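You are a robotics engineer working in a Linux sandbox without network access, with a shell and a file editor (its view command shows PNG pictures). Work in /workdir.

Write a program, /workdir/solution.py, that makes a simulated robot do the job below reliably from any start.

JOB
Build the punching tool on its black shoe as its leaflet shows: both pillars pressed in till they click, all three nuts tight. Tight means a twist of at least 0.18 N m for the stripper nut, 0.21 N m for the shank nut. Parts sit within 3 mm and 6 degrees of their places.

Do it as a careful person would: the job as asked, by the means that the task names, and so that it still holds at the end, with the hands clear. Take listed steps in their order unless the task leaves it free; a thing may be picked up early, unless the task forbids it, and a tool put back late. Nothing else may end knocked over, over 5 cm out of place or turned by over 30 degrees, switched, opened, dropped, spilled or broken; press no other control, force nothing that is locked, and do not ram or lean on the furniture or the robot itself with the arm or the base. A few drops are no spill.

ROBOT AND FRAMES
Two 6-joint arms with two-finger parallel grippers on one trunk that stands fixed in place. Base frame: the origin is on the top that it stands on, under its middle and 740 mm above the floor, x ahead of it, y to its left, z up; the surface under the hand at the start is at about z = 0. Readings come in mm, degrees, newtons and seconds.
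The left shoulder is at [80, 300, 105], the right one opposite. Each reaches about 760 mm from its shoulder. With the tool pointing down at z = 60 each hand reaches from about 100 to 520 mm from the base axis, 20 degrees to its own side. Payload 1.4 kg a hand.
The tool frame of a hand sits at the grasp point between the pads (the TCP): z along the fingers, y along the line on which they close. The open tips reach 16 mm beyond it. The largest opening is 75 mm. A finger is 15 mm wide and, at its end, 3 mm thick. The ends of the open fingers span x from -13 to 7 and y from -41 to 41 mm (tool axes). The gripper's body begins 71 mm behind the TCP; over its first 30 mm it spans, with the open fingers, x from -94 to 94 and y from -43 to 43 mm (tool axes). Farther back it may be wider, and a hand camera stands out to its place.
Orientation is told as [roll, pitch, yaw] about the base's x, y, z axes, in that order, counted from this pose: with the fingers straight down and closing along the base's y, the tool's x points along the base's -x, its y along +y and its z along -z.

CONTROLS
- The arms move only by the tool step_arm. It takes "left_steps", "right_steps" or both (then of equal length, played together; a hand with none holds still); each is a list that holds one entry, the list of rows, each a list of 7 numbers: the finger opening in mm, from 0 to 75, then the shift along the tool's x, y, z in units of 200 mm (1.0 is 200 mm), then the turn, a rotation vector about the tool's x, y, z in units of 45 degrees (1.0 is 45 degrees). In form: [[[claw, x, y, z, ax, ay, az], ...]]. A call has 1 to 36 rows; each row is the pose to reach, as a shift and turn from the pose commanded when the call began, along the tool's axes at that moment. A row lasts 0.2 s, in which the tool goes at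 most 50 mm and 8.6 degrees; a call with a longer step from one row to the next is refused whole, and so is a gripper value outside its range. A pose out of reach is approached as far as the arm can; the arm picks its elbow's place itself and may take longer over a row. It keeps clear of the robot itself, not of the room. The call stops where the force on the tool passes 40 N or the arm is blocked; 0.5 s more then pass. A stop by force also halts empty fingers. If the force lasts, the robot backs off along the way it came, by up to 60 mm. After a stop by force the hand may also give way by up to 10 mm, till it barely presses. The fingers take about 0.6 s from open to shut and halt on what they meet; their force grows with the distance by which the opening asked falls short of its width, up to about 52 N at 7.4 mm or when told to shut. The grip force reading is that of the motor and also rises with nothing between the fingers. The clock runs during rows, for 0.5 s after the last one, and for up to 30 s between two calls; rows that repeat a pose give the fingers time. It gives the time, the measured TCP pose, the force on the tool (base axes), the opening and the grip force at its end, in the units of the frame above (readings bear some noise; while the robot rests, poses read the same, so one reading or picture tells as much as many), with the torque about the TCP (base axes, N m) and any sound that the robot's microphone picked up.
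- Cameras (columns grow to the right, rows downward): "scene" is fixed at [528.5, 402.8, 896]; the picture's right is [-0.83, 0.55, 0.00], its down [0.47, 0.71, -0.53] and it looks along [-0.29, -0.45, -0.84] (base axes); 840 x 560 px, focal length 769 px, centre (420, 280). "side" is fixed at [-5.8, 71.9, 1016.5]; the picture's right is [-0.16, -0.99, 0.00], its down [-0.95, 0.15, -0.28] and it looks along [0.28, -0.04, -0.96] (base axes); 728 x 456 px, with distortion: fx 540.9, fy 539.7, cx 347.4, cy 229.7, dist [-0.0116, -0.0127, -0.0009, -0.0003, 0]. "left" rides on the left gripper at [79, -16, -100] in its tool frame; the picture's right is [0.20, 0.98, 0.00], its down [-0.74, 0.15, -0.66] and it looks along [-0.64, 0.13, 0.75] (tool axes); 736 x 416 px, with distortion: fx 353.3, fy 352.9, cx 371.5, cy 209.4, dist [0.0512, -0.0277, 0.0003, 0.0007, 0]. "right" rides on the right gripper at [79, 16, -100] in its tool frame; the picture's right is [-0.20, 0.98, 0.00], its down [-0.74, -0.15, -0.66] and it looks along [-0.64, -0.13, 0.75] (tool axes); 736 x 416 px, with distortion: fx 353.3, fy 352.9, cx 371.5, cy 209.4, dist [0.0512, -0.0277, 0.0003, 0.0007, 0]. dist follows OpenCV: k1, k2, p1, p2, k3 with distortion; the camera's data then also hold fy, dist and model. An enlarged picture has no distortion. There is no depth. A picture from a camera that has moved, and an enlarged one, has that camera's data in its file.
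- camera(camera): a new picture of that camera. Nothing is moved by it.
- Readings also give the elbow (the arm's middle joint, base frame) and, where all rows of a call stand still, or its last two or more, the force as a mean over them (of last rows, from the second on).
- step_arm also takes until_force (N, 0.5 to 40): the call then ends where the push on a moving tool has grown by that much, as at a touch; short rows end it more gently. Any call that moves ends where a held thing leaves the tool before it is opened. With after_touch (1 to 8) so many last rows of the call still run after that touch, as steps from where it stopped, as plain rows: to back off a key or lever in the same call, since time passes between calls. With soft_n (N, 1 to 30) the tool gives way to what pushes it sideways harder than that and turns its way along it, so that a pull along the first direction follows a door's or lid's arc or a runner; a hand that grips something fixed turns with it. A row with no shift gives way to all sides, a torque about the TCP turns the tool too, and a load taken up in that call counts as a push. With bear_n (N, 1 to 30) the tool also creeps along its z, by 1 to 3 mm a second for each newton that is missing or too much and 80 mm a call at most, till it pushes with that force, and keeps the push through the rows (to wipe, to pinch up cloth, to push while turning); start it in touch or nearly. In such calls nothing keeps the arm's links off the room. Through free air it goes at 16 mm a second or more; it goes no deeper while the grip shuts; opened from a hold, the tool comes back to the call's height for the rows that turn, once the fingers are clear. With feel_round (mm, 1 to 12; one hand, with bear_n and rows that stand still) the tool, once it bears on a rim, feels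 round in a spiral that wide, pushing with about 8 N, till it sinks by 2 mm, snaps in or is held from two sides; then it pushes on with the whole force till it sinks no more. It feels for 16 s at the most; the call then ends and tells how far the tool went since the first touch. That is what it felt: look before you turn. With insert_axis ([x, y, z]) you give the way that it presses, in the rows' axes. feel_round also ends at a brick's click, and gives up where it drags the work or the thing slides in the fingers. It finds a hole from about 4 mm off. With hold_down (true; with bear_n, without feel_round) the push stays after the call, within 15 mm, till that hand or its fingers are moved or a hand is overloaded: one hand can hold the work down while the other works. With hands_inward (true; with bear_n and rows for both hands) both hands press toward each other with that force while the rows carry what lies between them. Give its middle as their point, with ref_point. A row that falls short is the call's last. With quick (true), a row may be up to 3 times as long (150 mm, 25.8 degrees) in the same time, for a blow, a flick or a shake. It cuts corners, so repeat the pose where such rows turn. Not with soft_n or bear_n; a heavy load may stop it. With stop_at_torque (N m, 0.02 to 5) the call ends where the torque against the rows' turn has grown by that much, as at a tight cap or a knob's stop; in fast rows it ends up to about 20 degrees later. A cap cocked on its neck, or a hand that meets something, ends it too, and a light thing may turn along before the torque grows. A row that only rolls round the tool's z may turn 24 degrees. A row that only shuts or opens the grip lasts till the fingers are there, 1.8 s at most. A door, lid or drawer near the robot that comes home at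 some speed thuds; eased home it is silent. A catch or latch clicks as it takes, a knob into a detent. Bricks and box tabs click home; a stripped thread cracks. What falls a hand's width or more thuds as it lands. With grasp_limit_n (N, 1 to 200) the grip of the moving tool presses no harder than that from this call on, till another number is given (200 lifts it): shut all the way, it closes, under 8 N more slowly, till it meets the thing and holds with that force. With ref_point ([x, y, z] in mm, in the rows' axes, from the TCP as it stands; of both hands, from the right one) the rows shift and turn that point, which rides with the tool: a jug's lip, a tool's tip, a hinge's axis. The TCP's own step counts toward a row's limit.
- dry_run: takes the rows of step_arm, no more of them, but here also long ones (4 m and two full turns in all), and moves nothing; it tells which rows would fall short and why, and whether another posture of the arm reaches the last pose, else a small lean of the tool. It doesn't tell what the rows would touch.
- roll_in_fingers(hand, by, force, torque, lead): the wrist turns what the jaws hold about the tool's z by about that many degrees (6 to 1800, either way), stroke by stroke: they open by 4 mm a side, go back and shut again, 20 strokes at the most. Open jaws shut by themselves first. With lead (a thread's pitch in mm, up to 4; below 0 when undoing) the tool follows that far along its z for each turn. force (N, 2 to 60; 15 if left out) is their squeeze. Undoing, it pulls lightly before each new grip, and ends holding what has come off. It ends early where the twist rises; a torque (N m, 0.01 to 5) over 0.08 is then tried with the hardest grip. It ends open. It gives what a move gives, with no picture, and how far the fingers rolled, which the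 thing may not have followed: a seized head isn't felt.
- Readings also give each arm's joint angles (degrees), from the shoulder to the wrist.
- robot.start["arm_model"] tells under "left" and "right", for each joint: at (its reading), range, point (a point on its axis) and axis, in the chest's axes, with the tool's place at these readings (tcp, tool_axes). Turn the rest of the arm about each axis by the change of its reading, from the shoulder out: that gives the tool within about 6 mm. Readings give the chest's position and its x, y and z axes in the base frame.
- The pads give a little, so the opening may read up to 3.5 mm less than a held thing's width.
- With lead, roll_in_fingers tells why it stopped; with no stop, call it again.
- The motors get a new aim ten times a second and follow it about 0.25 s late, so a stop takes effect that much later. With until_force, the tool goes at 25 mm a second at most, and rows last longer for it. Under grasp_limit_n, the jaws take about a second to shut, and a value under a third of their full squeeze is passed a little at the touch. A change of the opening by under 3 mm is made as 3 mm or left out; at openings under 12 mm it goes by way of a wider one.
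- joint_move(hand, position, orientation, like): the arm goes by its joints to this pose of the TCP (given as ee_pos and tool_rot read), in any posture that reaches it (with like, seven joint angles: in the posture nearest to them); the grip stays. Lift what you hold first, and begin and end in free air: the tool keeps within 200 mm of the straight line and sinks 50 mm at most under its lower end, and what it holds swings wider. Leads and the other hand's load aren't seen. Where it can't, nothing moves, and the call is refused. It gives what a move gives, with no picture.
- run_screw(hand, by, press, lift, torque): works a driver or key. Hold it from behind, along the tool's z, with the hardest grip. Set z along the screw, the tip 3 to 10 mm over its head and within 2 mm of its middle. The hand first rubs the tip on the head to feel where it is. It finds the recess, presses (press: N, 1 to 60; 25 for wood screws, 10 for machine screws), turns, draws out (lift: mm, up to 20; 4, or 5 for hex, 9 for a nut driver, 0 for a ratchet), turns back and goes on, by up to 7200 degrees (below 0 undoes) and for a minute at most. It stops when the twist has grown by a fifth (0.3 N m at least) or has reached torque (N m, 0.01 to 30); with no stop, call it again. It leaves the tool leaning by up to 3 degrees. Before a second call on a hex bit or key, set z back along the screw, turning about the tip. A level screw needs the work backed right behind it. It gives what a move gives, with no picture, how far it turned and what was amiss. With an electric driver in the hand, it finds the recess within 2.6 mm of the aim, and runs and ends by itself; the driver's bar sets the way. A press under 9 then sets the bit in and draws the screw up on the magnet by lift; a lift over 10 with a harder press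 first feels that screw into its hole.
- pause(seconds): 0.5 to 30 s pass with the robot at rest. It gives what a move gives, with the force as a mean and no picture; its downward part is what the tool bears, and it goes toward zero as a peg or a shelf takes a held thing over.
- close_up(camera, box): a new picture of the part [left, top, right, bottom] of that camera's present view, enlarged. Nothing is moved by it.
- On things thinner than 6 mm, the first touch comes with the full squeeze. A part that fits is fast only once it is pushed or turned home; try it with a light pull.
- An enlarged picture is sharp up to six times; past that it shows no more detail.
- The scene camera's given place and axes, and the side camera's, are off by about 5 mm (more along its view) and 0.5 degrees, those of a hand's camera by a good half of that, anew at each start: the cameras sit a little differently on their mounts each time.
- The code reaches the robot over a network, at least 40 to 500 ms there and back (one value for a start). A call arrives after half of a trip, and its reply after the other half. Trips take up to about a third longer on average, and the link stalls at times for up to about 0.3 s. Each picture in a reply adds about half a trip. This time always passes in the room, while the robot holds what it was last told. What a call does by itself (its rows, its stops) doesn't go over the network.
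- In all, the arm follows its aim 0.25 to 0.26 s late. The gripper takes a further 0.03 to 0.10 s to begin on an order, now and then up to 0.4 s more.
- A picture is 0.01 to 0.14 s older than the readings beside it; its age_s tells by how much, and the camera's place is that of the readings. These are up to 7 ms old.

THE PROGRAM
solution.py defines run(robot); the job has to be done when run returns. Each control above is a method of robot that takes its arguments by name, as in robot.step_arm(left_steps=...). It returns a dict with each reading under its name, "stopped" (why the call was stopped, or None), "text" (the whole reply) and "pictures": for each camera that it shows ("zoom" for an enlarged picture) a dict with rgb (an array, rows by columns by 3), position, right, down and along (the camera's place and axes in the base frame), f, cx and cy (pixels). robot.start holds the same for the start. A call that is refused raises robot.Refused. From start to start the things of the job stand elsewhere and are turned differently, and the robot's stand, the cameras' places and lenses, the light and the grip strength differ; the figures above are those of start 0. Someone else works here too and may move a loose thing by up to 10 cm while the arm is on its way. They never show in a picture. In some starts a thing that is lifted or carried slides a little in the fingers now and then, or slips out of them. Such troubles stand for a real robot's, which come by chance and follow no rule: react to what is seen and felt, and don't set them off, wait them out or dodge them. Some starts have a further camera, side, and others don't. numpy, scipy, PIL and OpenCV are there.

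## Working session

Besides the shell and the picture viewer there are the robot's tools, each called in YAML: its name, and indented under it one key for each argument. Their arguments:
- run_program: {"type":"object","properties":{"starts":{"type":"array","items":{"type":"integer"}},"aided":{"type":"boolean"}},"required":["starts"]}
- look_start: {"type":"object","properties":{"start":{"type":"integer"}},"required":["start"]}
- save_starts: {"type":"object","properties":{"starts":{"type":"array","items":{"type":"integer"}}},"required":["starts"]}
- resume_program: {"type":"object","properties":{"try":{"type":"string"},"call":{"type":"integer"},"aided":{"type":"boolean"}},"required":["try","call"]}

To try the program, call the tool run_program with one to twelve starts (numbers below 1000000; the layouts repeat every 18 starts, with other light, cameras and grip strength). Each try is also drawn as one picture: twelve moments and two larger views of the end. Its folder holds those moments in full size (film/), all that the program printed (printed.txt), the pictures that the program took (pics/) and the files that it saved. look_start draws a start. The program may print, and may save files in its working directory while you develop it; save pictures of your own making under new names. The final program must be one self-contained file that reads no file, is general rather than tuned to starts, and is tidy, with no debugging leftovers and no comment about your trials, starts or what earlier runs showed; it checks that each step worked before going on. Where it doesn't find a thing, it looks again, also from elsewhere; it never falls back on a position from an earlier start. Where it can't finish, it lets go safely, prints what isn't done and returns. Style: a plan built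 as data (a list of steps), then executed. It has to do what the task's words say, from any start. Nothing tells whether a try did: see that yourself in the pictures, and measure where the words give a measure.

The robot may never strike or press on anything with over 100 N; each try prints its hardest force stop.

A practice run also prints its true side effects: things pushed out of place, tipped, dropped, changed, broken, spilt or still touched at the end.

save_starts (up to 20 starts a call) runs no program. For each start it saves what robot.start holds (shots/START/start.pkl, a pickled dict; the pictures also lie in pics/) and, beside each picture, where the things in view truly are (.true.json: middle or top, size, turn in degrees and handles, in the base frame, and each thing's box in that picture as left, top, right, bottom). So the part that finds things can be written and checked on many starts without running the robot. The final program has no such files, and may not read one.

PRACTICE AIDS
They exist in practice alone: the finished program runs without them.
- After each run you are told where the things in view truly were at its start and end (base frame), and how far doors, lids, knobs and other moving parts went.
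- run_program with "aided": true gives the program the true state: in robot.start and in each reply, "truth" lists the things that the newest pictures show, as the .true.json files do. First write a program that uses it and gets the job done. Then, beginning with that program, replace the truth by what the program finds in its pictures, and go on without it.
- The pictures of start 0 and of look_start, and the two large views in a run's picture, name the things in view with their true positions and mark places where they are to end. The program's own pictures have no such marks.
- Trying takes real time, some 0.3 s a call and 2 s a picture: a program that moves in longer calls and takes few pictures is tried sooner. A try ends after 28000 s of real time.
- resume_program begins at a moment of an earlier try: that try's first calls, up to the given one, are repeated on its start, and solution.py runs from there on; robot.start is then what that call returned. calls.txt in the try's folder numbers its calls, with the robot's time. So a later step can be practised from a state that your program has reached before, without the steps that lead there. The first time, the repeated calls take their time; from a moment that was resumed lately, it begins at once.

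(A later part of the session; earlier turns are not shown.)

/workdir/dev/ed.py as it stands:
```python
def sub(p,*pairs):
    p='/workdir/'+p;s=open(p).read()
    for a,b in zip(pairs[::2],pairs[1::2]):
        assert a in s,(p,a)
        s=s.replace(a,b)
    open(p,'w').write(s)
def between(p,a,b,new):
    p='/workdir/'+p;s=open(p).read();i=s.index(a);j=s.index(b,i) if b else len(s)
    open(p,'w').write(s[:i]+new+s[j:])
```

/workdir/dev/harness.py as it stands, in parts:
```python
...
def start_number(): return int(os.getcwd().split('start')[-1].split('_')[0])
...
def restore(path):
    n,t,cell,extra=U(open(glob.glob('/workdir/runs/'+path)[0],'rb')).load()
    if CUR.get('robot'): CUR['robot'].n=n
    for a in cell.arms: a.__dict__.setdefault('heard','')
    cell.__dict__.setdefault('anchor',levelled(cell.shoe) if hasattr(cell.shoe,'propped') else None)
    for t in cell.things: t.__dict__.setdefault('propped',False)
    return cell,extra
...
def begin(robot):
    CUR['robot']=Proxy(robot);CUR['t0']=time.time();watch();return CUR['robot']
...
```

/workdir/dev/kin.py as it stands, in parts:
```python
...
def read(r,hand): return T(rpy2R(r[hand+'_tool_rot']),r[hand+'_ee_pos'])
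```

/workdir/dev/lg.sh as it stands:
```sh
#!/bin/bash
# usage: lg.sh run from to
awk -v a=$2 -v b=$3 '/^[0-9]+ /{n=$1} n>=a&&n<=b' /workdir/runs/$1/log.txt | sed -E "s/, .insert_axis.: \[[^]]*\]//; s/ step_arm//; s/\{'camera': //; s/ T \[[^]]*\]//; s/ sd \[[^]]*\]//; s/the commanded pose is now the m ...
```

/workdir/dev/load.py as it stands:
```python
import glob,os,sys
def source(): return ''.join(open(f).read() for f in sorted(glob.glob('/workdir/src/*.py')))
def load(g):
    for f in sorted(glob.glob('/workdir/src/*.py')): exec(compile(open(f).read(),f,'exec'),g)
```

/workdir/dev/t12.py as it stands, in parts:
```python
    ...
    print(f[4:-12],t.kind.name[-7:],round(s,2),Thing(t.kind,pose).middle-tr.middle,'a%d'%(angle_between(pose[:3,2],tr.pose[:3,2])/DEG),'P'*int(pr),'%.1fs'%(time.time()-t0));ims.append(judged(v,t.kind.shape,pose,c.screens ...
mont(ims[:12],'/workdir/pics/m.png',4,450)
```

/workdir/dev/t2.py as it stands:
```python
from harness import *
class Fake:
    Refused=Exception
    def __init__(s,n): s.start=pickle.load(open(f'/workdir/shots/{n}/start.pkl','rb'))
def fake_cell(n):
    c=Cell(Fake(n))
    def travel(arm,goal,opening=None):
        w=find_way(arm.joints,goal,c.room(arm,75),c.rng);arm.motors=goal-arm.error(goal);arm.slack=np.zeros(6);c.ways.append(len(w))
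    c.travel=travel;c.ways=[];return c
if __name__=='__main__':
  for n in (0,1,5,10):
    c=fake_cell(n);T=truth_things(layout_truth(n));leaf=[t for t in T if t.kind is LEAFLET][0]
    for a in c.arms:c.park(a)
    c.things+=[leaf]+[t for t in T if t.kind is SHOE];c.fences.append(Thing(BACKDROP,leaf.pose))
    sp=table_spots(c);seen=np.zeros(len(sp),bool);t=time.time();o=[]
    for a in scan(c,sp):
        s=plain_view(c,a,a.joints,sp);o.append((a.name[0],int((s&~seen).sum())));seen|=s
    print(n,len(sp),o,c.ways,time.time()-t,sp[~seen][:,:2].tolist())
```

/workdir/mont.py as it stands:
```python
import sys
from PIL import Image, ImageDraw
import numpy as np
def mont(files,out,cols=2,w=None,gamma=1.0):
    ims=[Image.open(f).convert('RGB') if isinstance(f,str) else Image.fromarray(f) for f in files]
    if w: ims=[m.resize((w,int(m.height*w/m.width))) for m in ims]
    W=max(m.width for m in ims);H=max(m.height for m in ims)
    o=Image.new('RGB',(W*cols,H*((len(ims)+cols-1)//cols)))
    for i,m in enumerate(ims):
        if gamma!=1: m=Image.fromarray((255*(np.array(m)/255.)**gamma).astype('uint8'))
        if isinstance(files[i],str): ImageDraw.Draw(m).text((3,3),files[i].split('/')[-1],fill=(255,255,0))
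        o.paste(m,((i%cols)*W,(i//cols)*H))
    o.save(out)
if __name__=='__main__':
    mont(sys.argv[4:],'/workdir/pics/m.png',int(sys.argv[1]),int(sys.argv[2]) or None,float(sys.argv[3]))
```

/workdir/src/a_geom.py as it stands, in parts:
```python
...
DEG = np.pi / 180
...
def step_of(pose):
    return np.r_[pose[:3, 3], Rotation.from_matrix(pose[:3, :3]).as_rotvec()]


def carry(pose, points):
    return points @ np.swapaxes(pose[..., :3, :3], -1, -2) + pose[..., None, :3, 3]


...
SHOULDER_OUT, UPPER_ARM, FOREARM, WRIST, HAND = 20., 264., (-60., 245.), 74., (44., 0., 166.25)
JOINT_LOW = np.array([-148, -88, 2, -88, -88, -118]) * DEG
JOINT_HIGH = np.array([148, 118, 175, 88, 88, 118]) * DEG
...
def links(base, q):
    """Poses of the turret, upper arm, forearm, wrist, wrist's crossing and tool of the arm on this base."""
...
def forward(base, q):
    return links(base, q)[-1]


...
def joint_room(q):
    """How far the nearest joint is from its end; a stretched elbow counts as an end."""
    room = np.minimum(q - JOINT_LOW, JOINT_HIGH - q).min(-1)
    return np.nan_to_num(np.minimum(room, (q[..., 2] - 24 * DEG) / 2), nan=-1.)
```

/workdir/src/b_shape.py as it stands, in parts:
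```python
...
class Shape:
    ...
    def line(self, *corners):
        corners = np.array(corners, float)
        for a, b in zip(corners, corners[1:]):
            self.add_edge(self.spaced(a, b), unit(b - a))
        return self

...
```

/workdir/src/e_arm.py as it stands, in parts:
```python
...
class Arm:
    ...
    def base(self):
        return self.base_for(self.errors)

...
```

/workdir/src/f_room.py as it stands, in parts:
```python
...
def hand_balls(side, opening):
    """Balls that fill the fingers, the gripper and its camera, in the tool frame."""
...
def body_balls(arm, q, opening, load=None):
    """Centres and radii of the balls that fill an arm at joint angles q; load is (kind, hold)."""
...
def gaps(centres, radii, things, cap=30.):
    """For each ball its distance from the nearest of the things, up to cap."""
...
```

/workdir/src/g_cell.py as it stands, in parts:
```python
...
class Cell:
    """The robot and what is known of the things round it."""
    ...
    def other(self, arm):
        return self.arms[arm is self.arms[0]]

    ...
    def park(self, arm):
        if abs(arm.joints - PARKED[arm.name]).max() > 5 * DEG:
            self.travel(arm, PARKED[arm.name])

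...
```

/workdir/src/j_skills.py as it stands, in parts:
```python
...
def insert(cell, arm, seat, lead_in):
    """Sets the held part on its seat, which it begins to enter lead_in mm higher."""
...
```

run_program:
  starts: [18,19,22,27,32,34]

```text
start 18: the program ran to its end; ended at 890 s after 450 calls; force stops 0; side effects: none; picture: runs/027_start18/film.png
truly, at the start (base frame, mm): die shoe middle [330.0, -50.0, 28.0], turned -90.0 degrees; die spring middle [231.0, -39.0, 22.0], turned -11.0 degrees; die spring middle [476.0, -7.0, 22.0], turned -32.0 degrees; round die middle [217.0, 118.0, 11.0], turned -98.0 degrees; stripper bar middle [277.0, -242.0, 5.0], turned -111.0 degrees; punch plate middle [112.0, -110.0, 13.0], turned 135.0 degrees; round punch middle [400.0, 145.0, 37.0], turned -90.0 degrees; guide pillar middle [443.0, 104.0, 11.0], turned -83.0 degrees; stripper nut middle [479.0, -284.0, 7.0], turned -78.0 degrees; guide pillar middle [442.0, -199.0, 11.0], turned 160.0 degrees; stripper nut middle [394.0, -292.0, 7.0], turned 89.0 degrees; shank nut middle [241.0, -105.0, 15.0], turned -55.0 degrees; round stone middle [384.0, 322.0, 10.0], turned -90.0 degrees; hexagon stone middle [386.0, 378.0, 9.0], turned -76.0 degrees; small round stone middle [332.0, 350.0, 9.0], turned -90.0 degrees; necklace leaflet middle [609.0, 540.0, 133.0], turned -90.0 degrees
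truly, at the end (base frame, mm): die shoe middle [330.0, -50.0, 28.0], turned -90.0 degrees; die spring middle [330.0, 5.0, 46.0], turned -12.0 degrees; die spring middle [330.0, -105.0, 46.0], turned -29.0 degrees; round die middle [330.0, -51.0, 21.0], turned -36.0 degrees; stripper bar middle [329.0, -50.0, 39.0], turned -90.0 degrees; punch plate middle [330.0, -50.0, 81.0], turned 89.0 degrees; round punch middle [330.0, -50.0, 72.0], turned 14.0 degrees; guide pillar middle [330.0, 5.0, 55.0], turned 165.0 degrees; stripper nut middle [360.0, -50.0, 51.0], turned -56.0 degrees; guide pillar middle [330.0, -105.0, 55.0], turned -75.0 degrees; stripper nut middle [300.0, -50.0, 51.0], turned 115.0 degrees; shank nut middle [330.0, -50.0, 107.0], turned 172.0 degrees; hexagon stone middle [278.0, 320.0, 9.0], turned -50.0 degrees; small round stone middle [332.0, 350.0, 9.0], turned -90.0 degrees; round stone middle [384.0, 322.0, 10.0], turned -90.0 degrees; hexagon stone middle [386.0, 378.0, 9.0], turned -76.0 degrees
! 10 289 the right hand has no room to hold the pillar mount/take/best_tool
DONE t 890.2 real 1347

start 19: the program ran to its end; ended at 300 s after 164 calls; force stops 0; side effects: none; picture: runs/027_start19/film.png
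truly, at the start (base frame, mm): die shoe middle [295.0, -7.0, 28.0], turned -164.0 degrees; die spring middle [159.0, 119.0, 22.0], turned 37.0 degrees; die spring middle [143.0, 15.0, 22.0], turned 134.0 degrees; round die middle [382.0, 171.0, 11.0], turned 156.0 degrees; stripper bar middle [-10.0, -200.0, 5.0], turned 168.0 degrees; punch plate middle [262.0, -430.0, 13.0], turned -9.0 degrees; round punch middle [300.0, 145.0, 37.0], turned -90.0 degrees; guide pillar middle [343.0, 178.0, 11.0], turned 162.0 degrees; stripper nut middle [334.0, -258.0, 7.0], turned 46.0 degrees; guide pillar middle [136.0, -80.0, 11.0], turned -148.0 degrees; stripper nut middle [185.0, -158.0, 7.0], turned 145.0 degrees; shank nut middle [289.0, -159.0, 15.0], turned -136.0 degrees; round stone middle [284.0, 322.0, 10.0], turned -90.0 degrees; hexagon stone middle [286.0, 378.0, 9.0], turned -76.0 degrees; small round stone middle [232.0, 350.0, 9.0], turned -90.0 degrees; hexagon stone middle [178.0, 320.0, 9.0], turned -50.0 degrees
truly, at the end (base frame, mm): die shoe middle [295.0, -7.0, 28.0], turned -164.0 degrees; die spring middle [159.0, 119.0, 22.0], turned 37.0 degrees; die spring middle [143.0, 15.0, 22.0], turned 134.0 degrees; round die middle [295.0, -8.0, 21.0], turned -7.0 degrees; stripper bar middle [-6.0, -200.0, 5.0], turned 166.0 degrees; punch plate middle [262.0, -430.0, 13.0], turned -9.0 degrees; round punch middle [300.0, 145.0, 37.0], turned -90.0 degrees; guide pillar middle [343.0, 178.0, 11.0], turned 162.0 degrees; stripper nut middle [334.0, -258.0, 7.0], turned 46.0 degrees; guide pillar middle [136.0, -80.0, 11.0], turned -148.0 degrees; stripper nut middle [185.0, -158.0, 7.0], turned 145.0 degrees; shank nut middle [289.0, -159.0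, 15.0], turned -136.0 degrees; small round stone middle [232.0, 350.0, 9.0], turned -90.0 degrees; hexagon stone middle [178.0, 320.0, 9.0], turned -50.0 degrees; hexagon stone middle [286.0, 378.0, 9.0], turned -76.0 degrees; round stone middle [284.0, 322.0, 10.0], turned -90.0 degrees
! 1 42 the left arm was stopped on its way (None) find_parts/scan/travel
! 3 123 the right arm was stopped on its way (None) mount/take/travel
! 3 130 the fingers missed the stripper bar mount/take
! 3 139 the stripper bar has slipped out of the fingers mount/take/slide/follow
! 3 152 the fingers missed the stripper bar mount/take
! 3 160 the fingers missed the stripper bar mount/take
GAVE UP at 3 lay the stripper bar on the studs

start 22: the program ran to its end; ended at 553 s after 262 calls; force stops 0; side effects: none; picture: runs/027_start22/film.png
truly, at the start (base frame, mm): die shoe middle [324.0, -172.0, 28.0], turned -89.0 degrees; die spring middle [473.0, 90.0, 22.0], turned -54.0 degrees; die spring middle [215.0, -190.0, 22.0], turned -120.0 degrees; round die middle [341.0, 153.0, 11.0], turned 73.0 degrees; stripper bar middle [270.0, -318.0, 5.0], turned 172.0 degrees; punch plate middle [176.0, -421.0, 13.0], turned -69.0 degrees; round punch middle [400.0, 45.0, 37.0], turned -90.0 degrees; guide pillar middle [431.0, -28.0, 11.0], turned -144.0 degrees; stripper nut middle [417.0, -160.0, 7.0], turned -113.0 degrees; guide pillar middle [249.0, 60.0, 11.0], turned -86.0 degrees; stripper nut middle [425.0, -227.0, 7.0], turned 93.0 degrees; shank nut middle [378.0, -431.0, 15.0], turned 151.0 degrees; hexagon stone middle [386.0, 278.0, 9.0], turned -76.0 degrees; round stone middle [384.0, 222.0, 10.0], turned -90.0 degrees; small round stone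 middle [332.0, 250.0, 9.0], turned -90.0 degrees; square stone middle [280.0, 280.0, 9.0], turned -70.0 degrees
truly, at the end (base frame, mm): die shoe middle [324.0, -172.0, 28.0], turned -89.0 degrees; die spring middle [473.0, 90.0, 22.0], turned -54.0 degrees; die spring middle [215.0, -190.0, 22.0], turned -120.0 degrees; round die middle [341.0, 153.0, 11.0], turned 73.0 degrees; stripper bar middle [270.0, -318.0, 5.0], turned 172.0 degrees; punch plate middle [176.0, -421.0, 13.0], turned -69.0 degrees; round punch middle [400.0, 45.0, 37.0], turned -90.0 degrees; guide pillar middle [431.0, -28.0, 11.0], turned -144.0 degrees; stripper nut middle [417.0, -160.0, 7.0], turned -113.0 degrees; guide pillar middle [249.0, 60.0, 11.0], turned -86.0 degrees; stripper nut middle [425.0, -227.0, 7.0], turned 93.0 degrees; shank nut middle [378.0, -431.0, 15.0], turned 151.0 degrees; hexagon stone middle [278.0, 220.0, 9.0], turned -50.0 degrees; square stone middle [280.0, 280.0, 9.0], turned -70.0 degrees; small round stone middle [332.0, 250.0, 9.0], turned -90.0 degrees; round stone middle [384.0, 222.0, 10.0], turned -90.0 degrees
! 1 153 the spring is not found find_parts
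! 1 183 the right arm was stopped on its way (None) find_parts/scan/travel
! 1 250 the left arm was stopped on its way (None) find_parts/scan/travel
! 1 254 the left arm was stopped on its way (None) recover/clear_hands/park/travel
! 1 258 the left arm was stopped on its way (None) recover/clear_hands/park/travel
GAVE UP at 1 find the parts

start 27: the program ran to its end; ended at 601 s after 286 calls; force stops 0; side effects: punch pillar1 is still touched; picture: runs/027_start27/film.png
truly, at the start (base frame, mm): die shoe middle [200.0, -8.0, 28.0], turned 87.0 degrees; die spring middle [347.0, -41.0, 22.0], turned 172.0 degrees; die spring middle [437.0, 158.0, 22.0], turned 15.0 degrees; round die middle [449.0, 264.0, 11.0], turned 133.0 degrees; stripper bar middle [338.0, -186.0, 5.0], turned 154.0 degrees; punch plate middle [190.0, -195.0, 13.0], turned 20.0 degrees; round punch middle [350.0, 145.0, 37.0], turned -90.0 degrees; guide pillar middle [169.0, 151.0, 11.0], turned -138.0 degrees; stripper nut middle [290.0, -77.0, 7.0], turned -13.0 degrees; guide pillar middle [358.0, 260.0, 11.0], turned 34.0 degrees; stripper nut middle [220.0, -284.0, 7.0], turned 62.0 degrees; shank nut middle [262.0, -439.0, 15.0], turned -95.0 degrees; round stone middle [334.0, 322.0, 10.0], turned -90.0 degrees; hexagon stone middle [336.0, 378.0, 9.0], turned -76.0 degrees; small round stone middle [282.0, 350.0, 9.0], turned -90.0 degrees; hexagon stone middle [228.0, 320.0, 9.0], turned -50.0 degrees
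truly, at the end (base frame, mm): die shoe middle [200.0, -8.0, 28.0], turned 87.0 degrees; die spring middle [347.0, -41.0, 22.0], turned 172.0 degrees; die spring middle [437.0, 158.0, 22.0], turned 15.0 degrees; round die middle [200.0, -8.0, 21.0], turned 85.0 degrees; stripper bar middle [201.0, -7.0, 39.0], turned -93.0 degrees; punch plate middle [190.0, -195.0, 13.0], turned 20.0 degrees; round punch middle [350.0, 145.0, 37.0], turned -90.0 degrees; guide pillar middle [196.0, -44.0, 172.0], turned -173.0 degrees; stripper nut middle [230.0, -9.0, 51.0], turned -21.0 degrees; guide pillar middle [358.0, 260.0, 11.0], turned 34.0 degrees; stripper nut middle [170.0, -6.0, 51.0], turned 94.0 degrees; shank nut middle [262.0, -439.0, 15.0], turned -95.0 degrees; hexagon stone middle [228.0, 320.0, 9.0], turned -50.0 degrees; square stone middle [230.0, 380.0, 9.0], turned -70.0 degrees; small round stone middle [282.0, 350.0, 9.0], turned -90.0 degrees; round stone middle [334.0, 322.0, 10.0], turned -90.0 degrees
! 8 276 the right arm was stopped on its way (None) mount/insert/travel
! 8 277 it found no way there; nothing moved recover/reset_aim/call/call
! 8 278 it found no way there; nothing moved recover/reset_aim/call/call
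! 8 279 it found no way there; nothing moved recover/reset_aim/call/call
! 8 280 it found no way there; nothing moved recover/reset_aim/call/call
GAVE UP at 8 stand the first pillar in its bore

start 32: the program ran to its end; ended at 1034 s after 517 calls; force stops 0; side effects: none; picture: runs/027_start32/film.png
truly, at the start (base frame, mm): die shoe middle [330.0, -50.0, 28.0], turned -90.0 degrees; die spring middle [469.0, 74.0, 22.0], turned 147.0 degrees; die spring middle [120.0, -108.0, 22.0], turned -10.0 degrees; round die middle [153.0, -46.0, 11.0], turned -81.0 degrees; stripper bar middle [221.0, -17.0, 5.0], turned 15.0 degrees; punch plate middle [377.0, -231.0, 13.0], turned -94.0 degrees; round punch middle [400.0, 145.0, 37.0], turned -90.0 degrees; guide pillar middle [150.0, 6.0, 20.0], turned 91.0 degrees; stripper nut middle [407.0, 19.0, 7.0], turned 133.0 degrees; guide pillar middle [166.0, 184.0, 11.0], turned 67.0 degrees; stripper nut middle [311.0, -337.0, 7.0], turned -179.0 degrees; shank nut middle [260.0, -198.0, 15.0], turned 44.0 degrees; round stone middle [384.0, 322.0, 10.0], turned -90.0 degrees; hexagon stone middle [386.0, 378.0, 9.0], turned -76.0 degrees; small round stone middle [332.0, 350.0, 9.0], turned -90.0 degrees; hexagon stone middle [278.0, 320.0, 9.0], turned -50.0 degrees
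truly, at the end (base frame, mm): die shoe middle [330.0, -50.0, 28.0], turned -90.0 degrees; die spring middle [330.0, -106.0, 46.0], turned 102.0 degrees; die spring middle [330.0, 5.0, 46.0], turned -162.0 degrees; round die middle [330.0, -50.0, 21.0], turned -45.0 degrees; stripper bar middle [331.0, -51.0, 39.0], turned -90.0 degrees; punch plate middle [330.0, -50.0, 81.0], turned -91.0 degrees; round punch middle [330.0, -50.0, 72.0], turned 8.0 degrees; guide pillar middle [330.0, -105.0, 55.0], turned -143.0 degrees; stripper nut middle [360.0, -50.0, 51.0], turned 108.0 degrees; guide pillar middle [330.0, 5.0, 55.0], turned -166.0 degrees; stripper nut middle [300.0, -50.0, 51.0], turned -158.0 degrees; shank nut middle [330.0, -50.0, 107.0], turned 142.0 degrees; square stone middle [280.0, 380.0, 9.0], turned -70.0 degrees; hexagon stone middle [278.0, 320.0, 9.0], turned -50.0 degrees; small round stone middle [332.0, 350.0, 9.0], turned -90.0 degrees; round stone middle [384.0, 322.0, 10.0], turned -90.0 degrees
DONE t 1034.2 real 1549

start 34: the program ran to its end; ended at 1059 s after 465 calls; force stops 0; side effects: none; picture: runs/027_start34/film.png
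truly, at the start (base frame, mm): die shoe middle [340.0, -19.0, 28.0], turned 134.0 degrees; die spring middle [394.0, 294.0, 22.0], turned -177.0 degrees; die spring middle [114.0, 207.0, 22.0], turned 88.0 degrees; round die middle [276.0, 136.0, 11.0], turned 115.0 degrees; stripper bar middle [205.0, -46.0, 5.0], turned -34.0 degrees; punch plate middle [141.0, -147.0, 13.0], turned 13.0 degrees; round punch middle [350.0, 145.0, 37.0], turned -90.0 degrees; guide pillar middle [164.0, 79.0, 11.0], turned 93.0 degrees; stripper nut middle [417.0, -185.0, 7.0], turned -41.0 degrees; guide pillar middle [112.0, 123.0, 11.0], turned 21.0 degrees; stripper nut middle [306.0, -206.0, 7.0], turned 143.0 degrees; shank nut middle [-4.0, -101.0, 15.0], turned -93.0 degrees; round stone middle [334.0, 322.0, 10.0], turned -90.0 degrees; hexagon stone middle [336.0, 378.0, 9.0], turned -76.0 degrees; small round stone middle [282.0, 350.0, 9.0], turned -90.0 degrees; hexagon stone middle [228.0, 320.0, 9.0], turned -50.0 degrees
truly, at the end (base frame, mm): die shoe middle [340.0, -19.0, 28.0], turned 134.0 degrees; die spring middle [302.0, 20.0, 46.0], turned -89.0 degrees; die spring middle [378.0, -58.0, 46.0], turned 41.0 degrees; round die middle [340.0, -19.0, 21.0], turned 97.0 degrees; stripper bar middle [339.0, -18.0, 39.0], turned -46.0 degrees; punch plate middle [339.0, -19.0, 81.0], turned -46.0 degrees; round punch middle [339.0, -19.0, 72.0], turned -106.0 degrees; guide pillar middle [301.0, 20.0, 55.0], turned -166.0 degrees; stripper nut middle [361.0, 2.0, 51.0], turned -34.0 degrees; guide pillar middle [378.0, -59.0, 55.0], turned -80.0 degrees; stripper nut middle [318.0, -40.0, 51.0], turned 103.0 degrees; shank nut middle [-4.0, -101.0, 15.0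], turned -93.0 degrees; square stone middle [230.0, 380.0, 9.0], turned -70.0 degrees; hexagon stone middle [228.0, 320.0, 9.0], turned -50.0 degrees; small round stone middle [282.0, 350.0, 9.0], turned -90.0 degrees; round stone middle [334.0, 322.0, 10.0], turned -90.0 degrees
! 15 420 the fingers missed the punch mount/take
! 15 431 the fingers missed the punch mount/take
! 15 442 the fingers missed the punch mount/take
! 15 451 the fingers missed the punch mount/take
! 15 460 the fingers missed the punch mount/take
GAVE UP at 15 drop the punch through the plate
```

```bash
cd /workdir; for a in "19 41 42" "19 122 123" "22 182 183" "22 249 254" "27 274 277"; do set -- $a; echo "== $a"; bash dev/lg.sh 027_start$1 $2 $3 420 | grep -v "^   fit"; done
```

```text
== 19 41 42
41 left t 83.0 rows 4  [67.6, 131.8, 280.3] [-51.7, 23.7, 28.2] F [-0.5, -1.7, 0.7] w 75.0 0.1  
42 joint_move left t 83.7 rows 0  [68.1, 132.0, 280.0] [-51.7, 23.5, 28.2] F [-0.5, 1.4, -0.3] w 75.0 0.0  
>> ! 1 42 the left arm was stopped on its way (None) find_parts/scan/travel
== 19 122 123
122 right t 233.1 rows 17  [10.9, -180.2, 79.3] [3.3, -3.2, 63.8] F [0.5, 0.5, -0.5] w 39.1 0.0  right hand out of reach, approached as far as the arm can: row 16 (row 16: the arm would meet the robot's body; short by 17.0 mm and 5.0 degrees)
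123 joint_move right t 233.8 rows 0  [11.0, -180.1, 79.3] [3.3, -3.1, 63.8] F [-0.1, 0.4, -0.4] w 39.1 0.0  
>> ! 3 123 the right arm was stopped on its way (None) mount/take/travel
== 22 182 183
182 right t 406.8 rows 19  [181.7, -323.5, 117.1] [-27.4, 12.4, 40.1] F [-0.3, 0.0, -2.7] w 74.9 0.1  right hand out of reach, approached as far as the arm can: row 7 (row 7: the arm would meet the robot's body; short by 9.0 mm and 3.0 degrees)
183 joint_move right t 407.9 rows 0  [181.7, -323.8, 117.4] [-27.5, 12.3, 40.2] F [-1.4, 0.0, 0.0] w 74.9 0.0  
>> ! 1 183 the right arm was stopped on its way (None) find_parts/scan/travel
== 22 249 254
249 left t 537.9 rows 12  [148.0, 166.2, 257.1] [-53.8, 37.0, 71.7] F [0.1, 0.7, -3.2] w 74.9 0.0  
250 joint_move left t 538.9 rows 0  [147.9, 166.3, 256.6] [-53.9, 36.9, 71.7] F [-0.4, 0.8, 0.0] w 74.9 0.0  
>> ! 1 250 the left arm was stopped on its way (None) find_parts/scan/travel
251 joint_move left t 540.0 rows 0  [147.8, 166.3, 256.6] [-53.9, 36.8, 71.7] F [-0.5, 0.0, -0.3] w 74.9 0.0  
252 joint_move right t 541.1 rows 0  [216.4, -361.8, 220.7] [-2.2, -41.1, -18.7] F [0.4, 0.5, 0.4] w 74.9 0.1  
253 left t 543.2 rows 36  [171.6, 201.8, 224.7] [-20.5, 45.8, 120.1] F [1.1, -0.7, 1.2] w 74.9 0.1  left hand out of reach, approached as far as the arm can: row 6 (row 6: joint 4, 6 at its end (1 is at the shoulder); short by 4.0 mm and 4.0 degrees)
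254 joint_move left t 544.3 rows 0  [171.4, 201.5, 224.7] [-20.6, 45.8, 119.9] F [0.2, -0.1, -0.3] w 74.9 0.1  
>> ! 1 254 the left arm was stopped on its way (None) recover/clear_hands/park/travel
== 27 274 277
274 close_up 'right', 'box': [212, 105, 544, 293]}
275 right t 593.9 rows 36  [183.7, -63.6, 216.0] [-71.6, 43.3, 120.4] F [2.3, -2.8, -3.2] w 15.2 57.1  right hand out of reach, approached as far as the arm can: row 33 (row 33: the arm would meet the robot's body; short by 9.0 mm and 6.0 degrees)
276 joint_move right t 594.9 rows 0  [182.7, -62.2, 211.1] [-70.1, 43.5, 122.1] F [2.0, -2.4, -2.3] w 15.2 56.8  
>> ! 8 276 the right arm was stopped on its way (None) mount/insert/travel
277 joint_move left t 595.9 rows 0  [217.4, 350.6, 223.4] [-3.0, -41.3, 22.1] F [-0.5, -0.2, 0.3] w 36.6 0.0  
>> ! 8 277 it found no way there; nothing moved recover/reset_aim/call/call
```

```bash
cd /workdir; bash dev/lg.sh 027_start19 38 41 300 | grep -v "^   fit"; bash dev/lg.sh 027_start22 246 249 300 | grep -v "^   fit"; cat > dev/t16.py <<'EOF'
from harness import *
for p in sys.argv[1:]:
    c,_=restore(p)
    for a in c.arms: print(p,a.name,np.degrees(a.motors),np.degrees(a.errors[:6]),a.errors[10:13])
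EOF
cd dev; python t16.py '027_start19/ck/0042*' '027_start22/ck/0250*' '027_start22/ck/0183*' '027_start19/ck/0123*' '027_start27/ck/0276*'; python - <<'EOF'
import pickle
s=pickle.load(open('/workdir/shots/0/start.pkl','rb'))
for j in s['arm_model']['left']['joints'] if 'joints' in s['arm_model']['left'] else s['arm_model']['left'].items(): print(j)
print([k for k in s])
EOF
```

```text
38 right t 77.9 rows 29  [216.2, -350.7, 217.8] [3.6, -40.2, -24.8] F [0.2, -2.5, 1.2] w 75.0 0.0  
ck 38 1 t 77.9 real 92
STEP 1 find the parts
39 left t 81.4 rows 12  [198.0, 163.1, 230.3] [-41.9, 19.1, 48.3] F [0.6, 2.0, 1.4] w 75.0 0.1  
40 close_up 'left', 'box': [0, 0, 736, 416]}
41 left t 83.0 rows 4  [67.6, 131.8, 280.3] [-51.7, 23.7, 28.2] F [-0.5, -1.7, 0.7] w 75.0 0.1  
246 close_up 'left', 'box': [0, 0, 736, 416]}
247 left t 534.0 rows 6  [108.7, 84.2, 147.8] [-2.4, 24.2, 41.0] F [1.9, 0.2, 1.8] w 74.9 0.1  
248 close_up 'left', 'box': [0, 0, 736, 416]}
249 left t 537.9 rows 12  [148.0, 166.2, 257.1] [-53.8, 37.0, 71.7] F [0.1, 0.7, -3.2] w 74.9 0.0  
027_start19/ck/0042* left [-38.58 -61.54 121.06  72.82  32.45 -92.94] [ 0.37  0.29 -0.52  2.45  1.17 -0.83] [6.16 1.3  0.19]
027_start19/ck/0042* right [-19.03 -45.47 115.74  69.4    0.13   4.41] [-0.04  0.34 -0.69 -0.05  0.61 -3.77] [-6.18 -1.29  1.97]
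027_start22/ck/0250* left [-167.32  -47.82  133.94  141.18  -45.99   80.67] [ 0.52 -0.12 -0.49  1.24  1.08 -1.3 ] [1.19 3.69 3.2 ]
027_start22/ck/0250* right [-20.   -45.2  115.41  68.57   1.31  -0.9 ] [-0.43  0.19 -0.56  0.7  -1.67  0.47] [-1.23 -3.65  0.66]
027_start22/ck/0183* left [ 20.02 -45.15 115.49  68.33  -0.8    1.36] [ 0.52 -0.12 -0.49  1.24  1.08 -1.3 ] [1.19 3.69 3.2 ]
027_start22/ck/0183* right [ 32.72 -23.99 132.5   79.84  28.84  -8.35] [-0.43  0.19 -0.56  0.7  -1.67  0.47] [-1.23 -3.65  0.66]
027_start19/ck/0123* left [ 20.27 -45.83 115.09  67.5   -0.85   1.44] [ 0.37  0.29 -0.52  2.45  1.17 -0.83] [6.16 1.3  0.19]
027_start19/ck/0123* right [ 99.64 -29.1  136.16  68.5   -0.86  35.78] [-0.04  0.34 -0.69 -0.05  0.61 -3.77] [-6.18 -1.29  1.97]
027_start27/ck/0276* left [ 19.64 -45.5  114.87  69.26   1.34  -1.77] [ 0.12  0.38 -0.09  0.32 -1.41  1.57] [-4.93  1.32  1.26]
027_start27/ck/0276* right [102.44 -15.26 134.85  39.22  74.65 -67.15] [-0.39  0.09 -0.49  1.84 -2.62 -0.4 ] [ 4.89 -1.27  0.05]
('at', [0.41, 25.81, 0.0, 76.47, 79.12, 89.8, 0.42])
('range', [[-148.0, 173.0], [-88.0, 118.0], [0.0, 0.0], [2.0, 175.0], [-88.0, 88.0], [2.0, 178.0], [-118.0, 118.0]])
('point', [[60.0, 300.0, -40.9], [80.0, 299.8, 0.0], [80.0, 299.8, 0.0], [194.9, 299.0, 237.7], [447.1, 297.2, 244.2], [484.8, 297.0, 169.3], [444.4, 297.1, 135.0]])
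('axis', [[0.0, 0.0, -1.0], [0.0071, 1.0, 0.0], [0.0, 0.0, 0.0], [0.0071, 1.0, 0.0], [0.0071, 1.0, 0.0], [0.9997, -0.0071, -0.0244], [0.0244, 0.0033, 0.9997]])
('slides', [False, False, False, False, False, False, False])
('tcp', [397.2, 296.7, 5.1])
('tool_axes', [[-0.9997, -0.0002, 0.0244], [-0.0002, 1.0, -0.0033], [-0.0244, -0.0033, -0.9997]])
['stopped', 'text', 'time_s', 'left_ee_pos', 'left_tool_rot', 'left_force', 'left_ft_torque', 'left_width', 'left_grip_force', 'left_joint angles', 'left_elbow', 'right_ee_pos', 'right_tool_rot', 'right_force', 'right_ft_torque', 'right_width', 'right_grip_force', 'right_joint angles', 'right_elbow', 'chest position', 'chest axes', 'pictures', 'arm_model']
```

View /workdir/runs/027_start27/film.png

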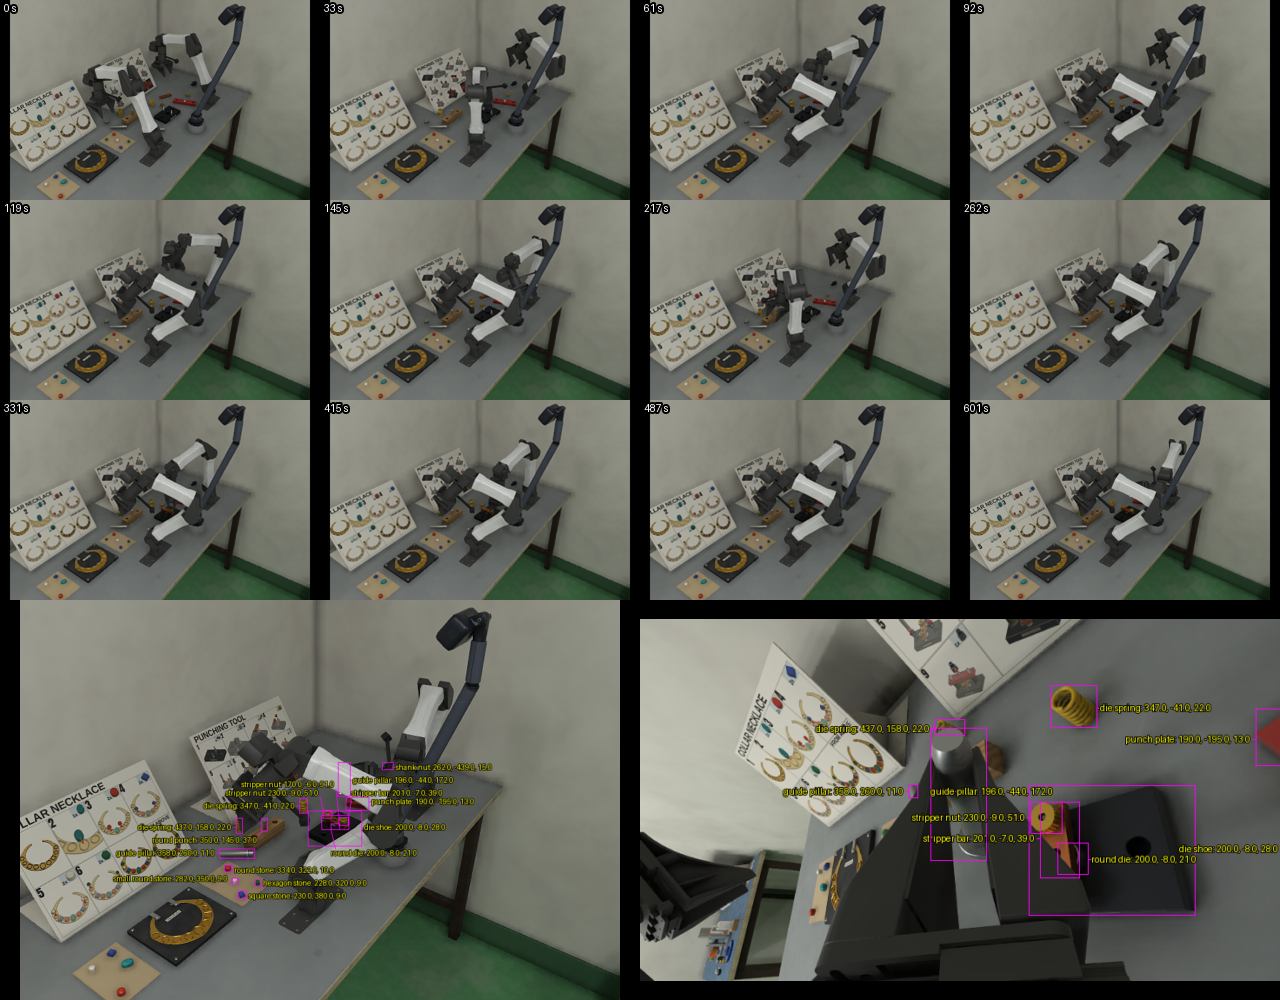

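```bash
cd /workdir; python - <<'EOF'
import sys;sys.path.insert(0,'/workdir/dev')
from ed import *
between('src/a_geom.py','def joint_room',None,'''def joint_room(q):
    """How far the nearest joint is from its end; a stretched elbow and a wrist over the shoulder count as ends."""
    lean, slope, pitch = np.moveaxis(np.cumsum(q[..., 1:4], -1), -1, 0)
    out = (SHOULDER_OUT + UPPER_ARM * np.sin(lean) + FOREARM[0] * np.cos(slope) + FOREARM[1] * np.sin(slope)
           + WRIST * np.sin(pitch))
    room = np.minimum(np.minimum(q - JOINT_LOW, JOINT_HIGH - q).min(-1), (out - 55) / 4 * DEG)
    return np.nan_to_num(np.minimum(room, (q[..., 2] - 24 * DEG) / 2), nan=-1.)
''')
EOF
cat > solution.py <<'EOF'
import sys;sys.path.insert(0,'/workdir/dev')
from harness import *
def run(robot):
    raw=robot;robot=begin(robot);c=Cell(robot);rng=np.random.default_rng(start_number())
    for a in c.arms:c.park(a)
    D=[];t0=time.time()
    while time.time()-t0<330:
        a=c.arms[len(D)%2];sg=-1 if a.name=='left' else 1
        q=rng.uniform(JOINT_LOW+3*DEG,JOINT_HIGH-3*DEG,(3000,6));q[:,0]=sg*rng.uniform(-40,135,3000)*DEG
        T=forward(a.given_base,q);ok=(joint_room(q)>2*DEG)&(T[:,2,3]>15)&(T[:,2,3]<260)&(T[:,2,2]<-.1)&(T[:,0,3]<350)&(T[:,0,3]>-60)
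        q=q[ok];ce,ra=body_balls(a,q,75);ok=((ce[...,2]-ra).min(1)>0)&(gaps(ce,ra,c.things,99.).min(1)<25);g=q[ok][0]
        path=np.linspace(a.aim,g,37)[1:]
        if joint_room(path).min()<DEG: continue
        steps=[step_of(p) for p in inv(forward(a.given_base,a.aim))@forward(a.given_base,path)]
        w=float(rng.choice([20,45,75]))
        rows=[[w,*(s[:3]/200).tolist(),*(s[3:]/(45*DEG)).tolist()] for s in steps]
        try: r=raw.dry_run(**{a.name+'_steps':[rows]})
        except raw.Refused as e: r={'text':'REFUSED '+str(e)}
        D.append((a.name,path,w,r['text'],c.other(a).motors))
        if len(D)<3: print(list(r),r['text'][-500:])
    pickle.dump(D,open('probe.pkl','wb'));print(len(D))
EOF
```

```text
(no output)
```

run_program:
  starts: [27,19]

```text
start 27: the program ran to its end; ended at 305 s after 1103 calls; force stops 0; side effects: none; picture: runs/028_start27/film.png
truly, at the start (base frame, mm): die shoe middle [200.0, -8.0, 28.0], turned 87.0 degrees; die spring middle [347.0, -41.0, 22.0], turned 172.0 degrees; die spring middle [437.0, 158.0, 22.0], turned 15.0 degrees; round die middle [449.0, 264.0, 11.0], turned 133.0 degrees; stripper bar middle [338.0, -186.0, 5.0], turned 154.0 degrees; punch plate middle [190.0, -195.0, 13.0], turned 20.0 degrees; round punch middle [350.0, 145.0, 37.0], turned -90.0 degrees; guide pillar middle [169.0, 151.0, 11.0], turned -138.0 degrees; stripper nut middle [290.0, -77.0, 7.0], turned -13.0 degrees; guide pillar middle [358.0, 260.0, 11.0], turned 34.0 degrees; stripper nut middle [220.0, -284.0, 7.0], turned 62.0 degrees; shank nut middle [262.0, -439.0, 15.0], turned -95.0 degrees; round stone middle [334.0, 322.0, 10.0], turned -90.0 degrees; hexagon stone middle [336.0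, 378.0, 9.0], turned -76.0 degrees; small round stone middle [282.0, 350.0, 9.0], turned -90.0 degrees; hexagon stone middle [228.0, 320.0, 9.0], turned -50.0 degrees
truly, at the end (base frame, mm): die shoe middle [200.0, -8.0, 28.0], turned 87.0 degrees; die spring middle [347.0, -41.0, 22.0], turned 172.0 degrees; die spring middle [437.0, 158.0, 22.0], turned 15.0 degrees; round die middle [449.0, 264.0, 11.0], turned 133.0 degrees; stripper bar middle [338.0, -186.0, 5.0], turned 154.0 degrees; punch plate middle [190.0, -195.0, 13.0], turned 20.0 degrees; round punch middle [350.0, 145.0, 37.0], turned -90.0 degrees; guide pillar middle [169.0, 151.0, 11.0], turned -138.0 degrees; stripper nut middle [290.0, -77.0, 7.0], turned -13.0 degrees; guide pillar middle [358.0, 260.0, 11.0], turned 34.0 degrees; stripper nut middle [220.0, -284.0, 7.0], turned 62.0 degrees; shank nut middle [262.0, -439.0, 15.0], turned -95.0 degrees; square stone middle [230.0, 380.0, 9.0], turned -70.0 degrees; hexagon stone middle [228.0, 320.0, 9.0], turned -50.0 degrees; small round stone middle [282.0, 350.0, 9.0], turned -90.0 degrees; round stone middle [334.0, 322.0, 10.0], turned -90.0 degrees
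['stopped', 'text', 'every row is in reach', 'pictures'] every row is in reach
['stopped', 'text', 'right hand would fall short', 'pictures'] right hand would fall short: row 32, 33, 34, 35, 36 (row 32: the arm would meet the robot's body; short by 15.0 mm and 4.0 degrees; no clear posture reaches the last pose from here)
1101

start 19: the program ran to its end; ended at 152 s after 1530 calls; force stops 0; side effects: none; picture: runs/028_start19/film.png
truly, at the start (base frame, mm): die shoe middle [295.0, -7.0, 28.0], turned -164.0 degrees; die spring middle [159.0, 119.0, 22.0], turned 37.0 degrees; die spring middle [143.0, 15.0, 22.0], turned 134.0 degrees; round die middle [382.0, 171.0, 11.0], turned 156.0 degrees; stripper bar middle [-10.0, -200.0, 5.0], turned 168.0 degrees; punch plate middle [262.0, -430.0, 13.0], turned -9.0 degrees; round punch middle [300.0, 145.0, 37.0], turned -90.0 degrees; guide pillar middle [343.0, 178.0, 11.0], turned 162.0 degrees; stripper nut middle [334.0, -258.0, 7.0], turned 46.0 degrees; guide pillar middle [136.0, -80.0, 11.0], turned -148.0 degrees; stripper nut middle [185.0, -158.0, 7.0], turned 145.0 degrees; shank nut middle [289.0, -159.0, 15.0], turned -136.0 degrees; round stone middle [284.0, 322.0, 10.0], turned -90.0 degrees; hexagon stone middle [286.0, 378.0, 9.0], turned -76.0 degrees; small round stone middle [232.0, 350.0, 9.0], turned -90.0 degrees; hexagon stone middle [178.0, 320.0, 9.0], turned -50.0 degrees
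truly, at the end (base frame, mm): die shoe middle [295.0, -7.0, 28.0], turned -164.0 degrees; die spring middle [159.0, 119.0, 22.0], turned 37.0 degrees; die spring middle [143.0, 15.0, 22.0], turned 134.0 degrees; round die middle [382.0, 171.0, 11.0], turned 156.0 degrees; stripper bar middle [-10.0, -200.0, 5.0], turned 168.0 degrees; punch plate middle [262.0, -430.0, 13.0], turned -9.0 degrees; round punch middle [300.0, 145.0, 37.0], turned -90.0 degrees; guide pillar middle [343.0, 178.0, 11.0], turned 162.0 degrees; stripper nut middle [334.0, -258.0, 7.0], turned 46.0 degrees; guide pillar middle [136.0, -80.0, 11.0], turned -148.0 degrees; stripper nut middle [185.0, -158.0, 7.0], turned 145.0 degrees; shank nut middle [289.0, -159.0, 15.0], turned -136.0 degrees; small round stone middle [232.0, 350.0, 9.0], turned -90.0 degrees; hexagon stone middle [178.0, 320.0, 9.0], turned -50.0 degrees; round stone middle [284.0, 322.0, 10.0], turned -90.0 degrees; hexagon stone middle [286.0, 378.0, 9.0], turned -76.0 degrees
['stopped', 'text', 'every row is in reach', 'pictures'] every row is in reach
['stopped', 'text', 'every row is in reach', 'pictures'] every row is in reach
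1528
```

```bash
cd /workdir/dev; cat > t17.py <<'EOF'
from t2 import *
import collections
c=fake_cell(0)
for a in c.arms:a.errors=np.zeros(15)
def boundary(run):
    out=[];why=collections.Counter()
    for name,path,w,text,oq in pickle.load(open(f'/workdir/runs/{run}/probe.pkl','rb')):
        m=re.search(r'\(row (\d+): ([^;]*); short by ([\d.]+) mm and ([\d.]+)',text)
        why[m.group(2)[:40] if m else text[:30]]+=1
        if m and 'meet' in m.group(2): out.append((name,path,w,int(m.group(1))-1,float(m.group(3)),m.group(2)))
        elif not m: out.append((name,path,w,None,0,''))
    print(why);return out
if __name__=='__main__':
  import matplotlib;matplotlib.use('Agg');import matplotlib.pyplot as plt
  fig,ax=plt.subplots(2,4,figsize=(18,9))
  for r,run in enumerate(('028_start27','028_start19')):
    R=[]
    for name,path,w,k,short,why in boundary(run):
        a=c.arms[name=='right'];own=c.things[1+(name=='right')]
        q=path[max(k-1,0)][None] if k is not None else path
        ce,ra=body_balls(a,q,w);gp=gaps(ce,ra,[c.things[0]],99.);gf=gaps(ce,ra,[own],99.)
        n=len(hand_balls(name,w));fr=links(a.base,q)
        loc=carry(inv(fr[1]),ce[:,:n]);gu=(np.hypot(np.hypot(loc[...,0],loc[...,1]),(abs(loc[...,2]-120)-140).clip(0))-ra[:n]).min()
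        i=np.unravel_index(gp.argmin(),gp.shape);j=np.unravel_index(gf.argmin(),gf.shape)
        R.append((k is not None,gp.min(),gf.min(),gu,*ce[i],*(ce[j]-a.base[:3,3]*[1,1,0]),i[1]>=n))
    R=np.array(R);hit=R[:,0]>0
    ax[r,0].scatter(R[~hit,1],R[~hit,2],s=3,c='g');ax[r,0].scatter(R[hit,1],R[hit,2],s=3,c='r');ax[r,0].set(xlabel='pole',ylabel='foot')
    P_=R[:,1]<R[:,2]-10;F_=R[:,2]<R[:,1]-10
    for h,col in((~hit,'g'),(hit,'r')):
        ax[r,1].scatter(R[h&P_,6],R[h&P_,1],s=3,c=col);ax[r,2].scatter(R[h&F_,9],R[h&F_,2],s=3,c=col);ax[r,3].scatter(R[h&F_,3],R[h&F_,2],s=3,c=col)
    ax[r,1].set(xlabel='z',ylabel='pole gap');ax[r,2].set(xlabel='z',ylabel='foot gap');ax[r,3].set(xlabel='upper arm axis dist',ylabel='foot gap')
  plt.tight_layout();plt.savefig('/workdir/pics/m.png',dpi=80)
EOF
OMP_NUM_THREADS=1 python t17.py 2>&1 | tail -5
```

```text
Traceback (most recent call last):
  File "/workdir/dev/t17.py", line 14, in <module>
    import matplotlib;matplotlib.use('Agg');import matplotlib.pyplot as plt
    ^^^^^^^^^^^^^^^^^
ModuleNotFoundError: No module named 'matplotlib'
```

```bash
cd /workdir/dev; cat > plot.py <<'EOF'
import cv2,numpy as np
def scatter(sets,xl='',yl='',W=440,H=400):
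    im=np.full((H,W,3),255,'uint8');X=np.concatenate([s[0] for s in sets]);Y=np.concatenate([s[1] for s in sets])
    x0,x1,y0,y1=X.min(),X.max()+1e-6,Y.min(),Y.max()+1e-6
    f=lambda x,y:(int(40+(x-x0)/(x1-x0)*(W-50)),int(H-30-(y-y0)/(y1-y0)*(H-45)))
    def ticks(a,b):
        s=10**np.floor(np.log10((b-a)/3));s*=1 if (b-a)/s<8 else 2 if (b-a)/s<16 else 5
        return np.arange(np.ceil(a/s)*s,b,s)
    for t in ticks(x0,x1): cv2.line(im,f(t,y0),f(t,y1),(220,220,220));cv2.putText(im,'%g'%t,(f(t,y0)[0]-8,H-16),0,.35,(0,0,0))
    for t in ticks(y0,y1): cv2.line(im,f(x0,t),f(x1,t),(220,220,220));cv2.putText(im,'%g'%t,(2,f(x0,t)[1]+3),0,.35,(0,0,0))
    for x,y,c in sets:
        for p in zip(x,y): cv2.circle(im,f(*p),2,c,-1)
    cv2.putText(im,xl,(W//2,H-3),0,.45,(0,0,0));cv2.putText(im,yl,(42,11),0,.45,(0,0,0));return im
EOF
python - <<'EOF'
s=open('/workdir/dev/t17.py').read()
s=s.replace("  import matplotlib;matplotlib.use('Agg');import matplotlib.pyplot as plt\n  fig,ax=plt.subplots(2,4,figsize=(18,9))\n","  from plot import scatter;ims=[]\n")
i=s.index("    ax[r,0].scatter")
s=s[:i]+'''    P_=R[:,1]<R[:,2]-10;F_=R[:,2]<R[:,1]-10;A=hit|~hit
    for m,i,j,xl,yl in((A,1,2,'pole','foot'),(P_,6,1,'z','pole gap'),(F_,9,2,'z','foot gap'),(F_,3,2,'upper axis','foot gap')):
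        ims.append(scatter([(R[h&m,i],R[h&m,j],col) for h,col in((~hit,(0,170,0)),(hit,(255,0,0)))],xl,yl))
  mont(ims,'/workdir/pics/m.png',4)
'''
open('/workdir/dev/t17.py','w').write(s)
EOF
OMP_NUM_THREADS=1 python t17.py 2>&1 | tail -5
```

```text
Counter({"the arm would meet the robot's body": 619, 'every row is in reach': 330, 'the arm would meet the other arm': 110, 'joint 4 at its end (1 is at the shoulder': 24, 'joint 6 at its end (1 is at the shoulder': 11, "the arm can't take that pose from this p": 3, 'joint 4, 6 at its end (1 is at the shoul': 1, 'joint 2 at its end (1 is at the shoulder': 1, 'the arm is stretched': 1, 'joint 5 at its end (1 is at the shoulder': 1})
Counter({"the arm would meet the robot's body": 832, 'every row is in reach': 477, 'the arm would meet the other arm': 155, 'joint 4 at its end (1 is at the shoulder': 38, 'joint 6 at its end (1 is at the shoulder': 21, 'joint 4, 6 at its end (1 is at the shoul': 3, 'joint 2 at its end (1 is at the shoulder': 1, "the arm can't take that pose from this p": 1})
```

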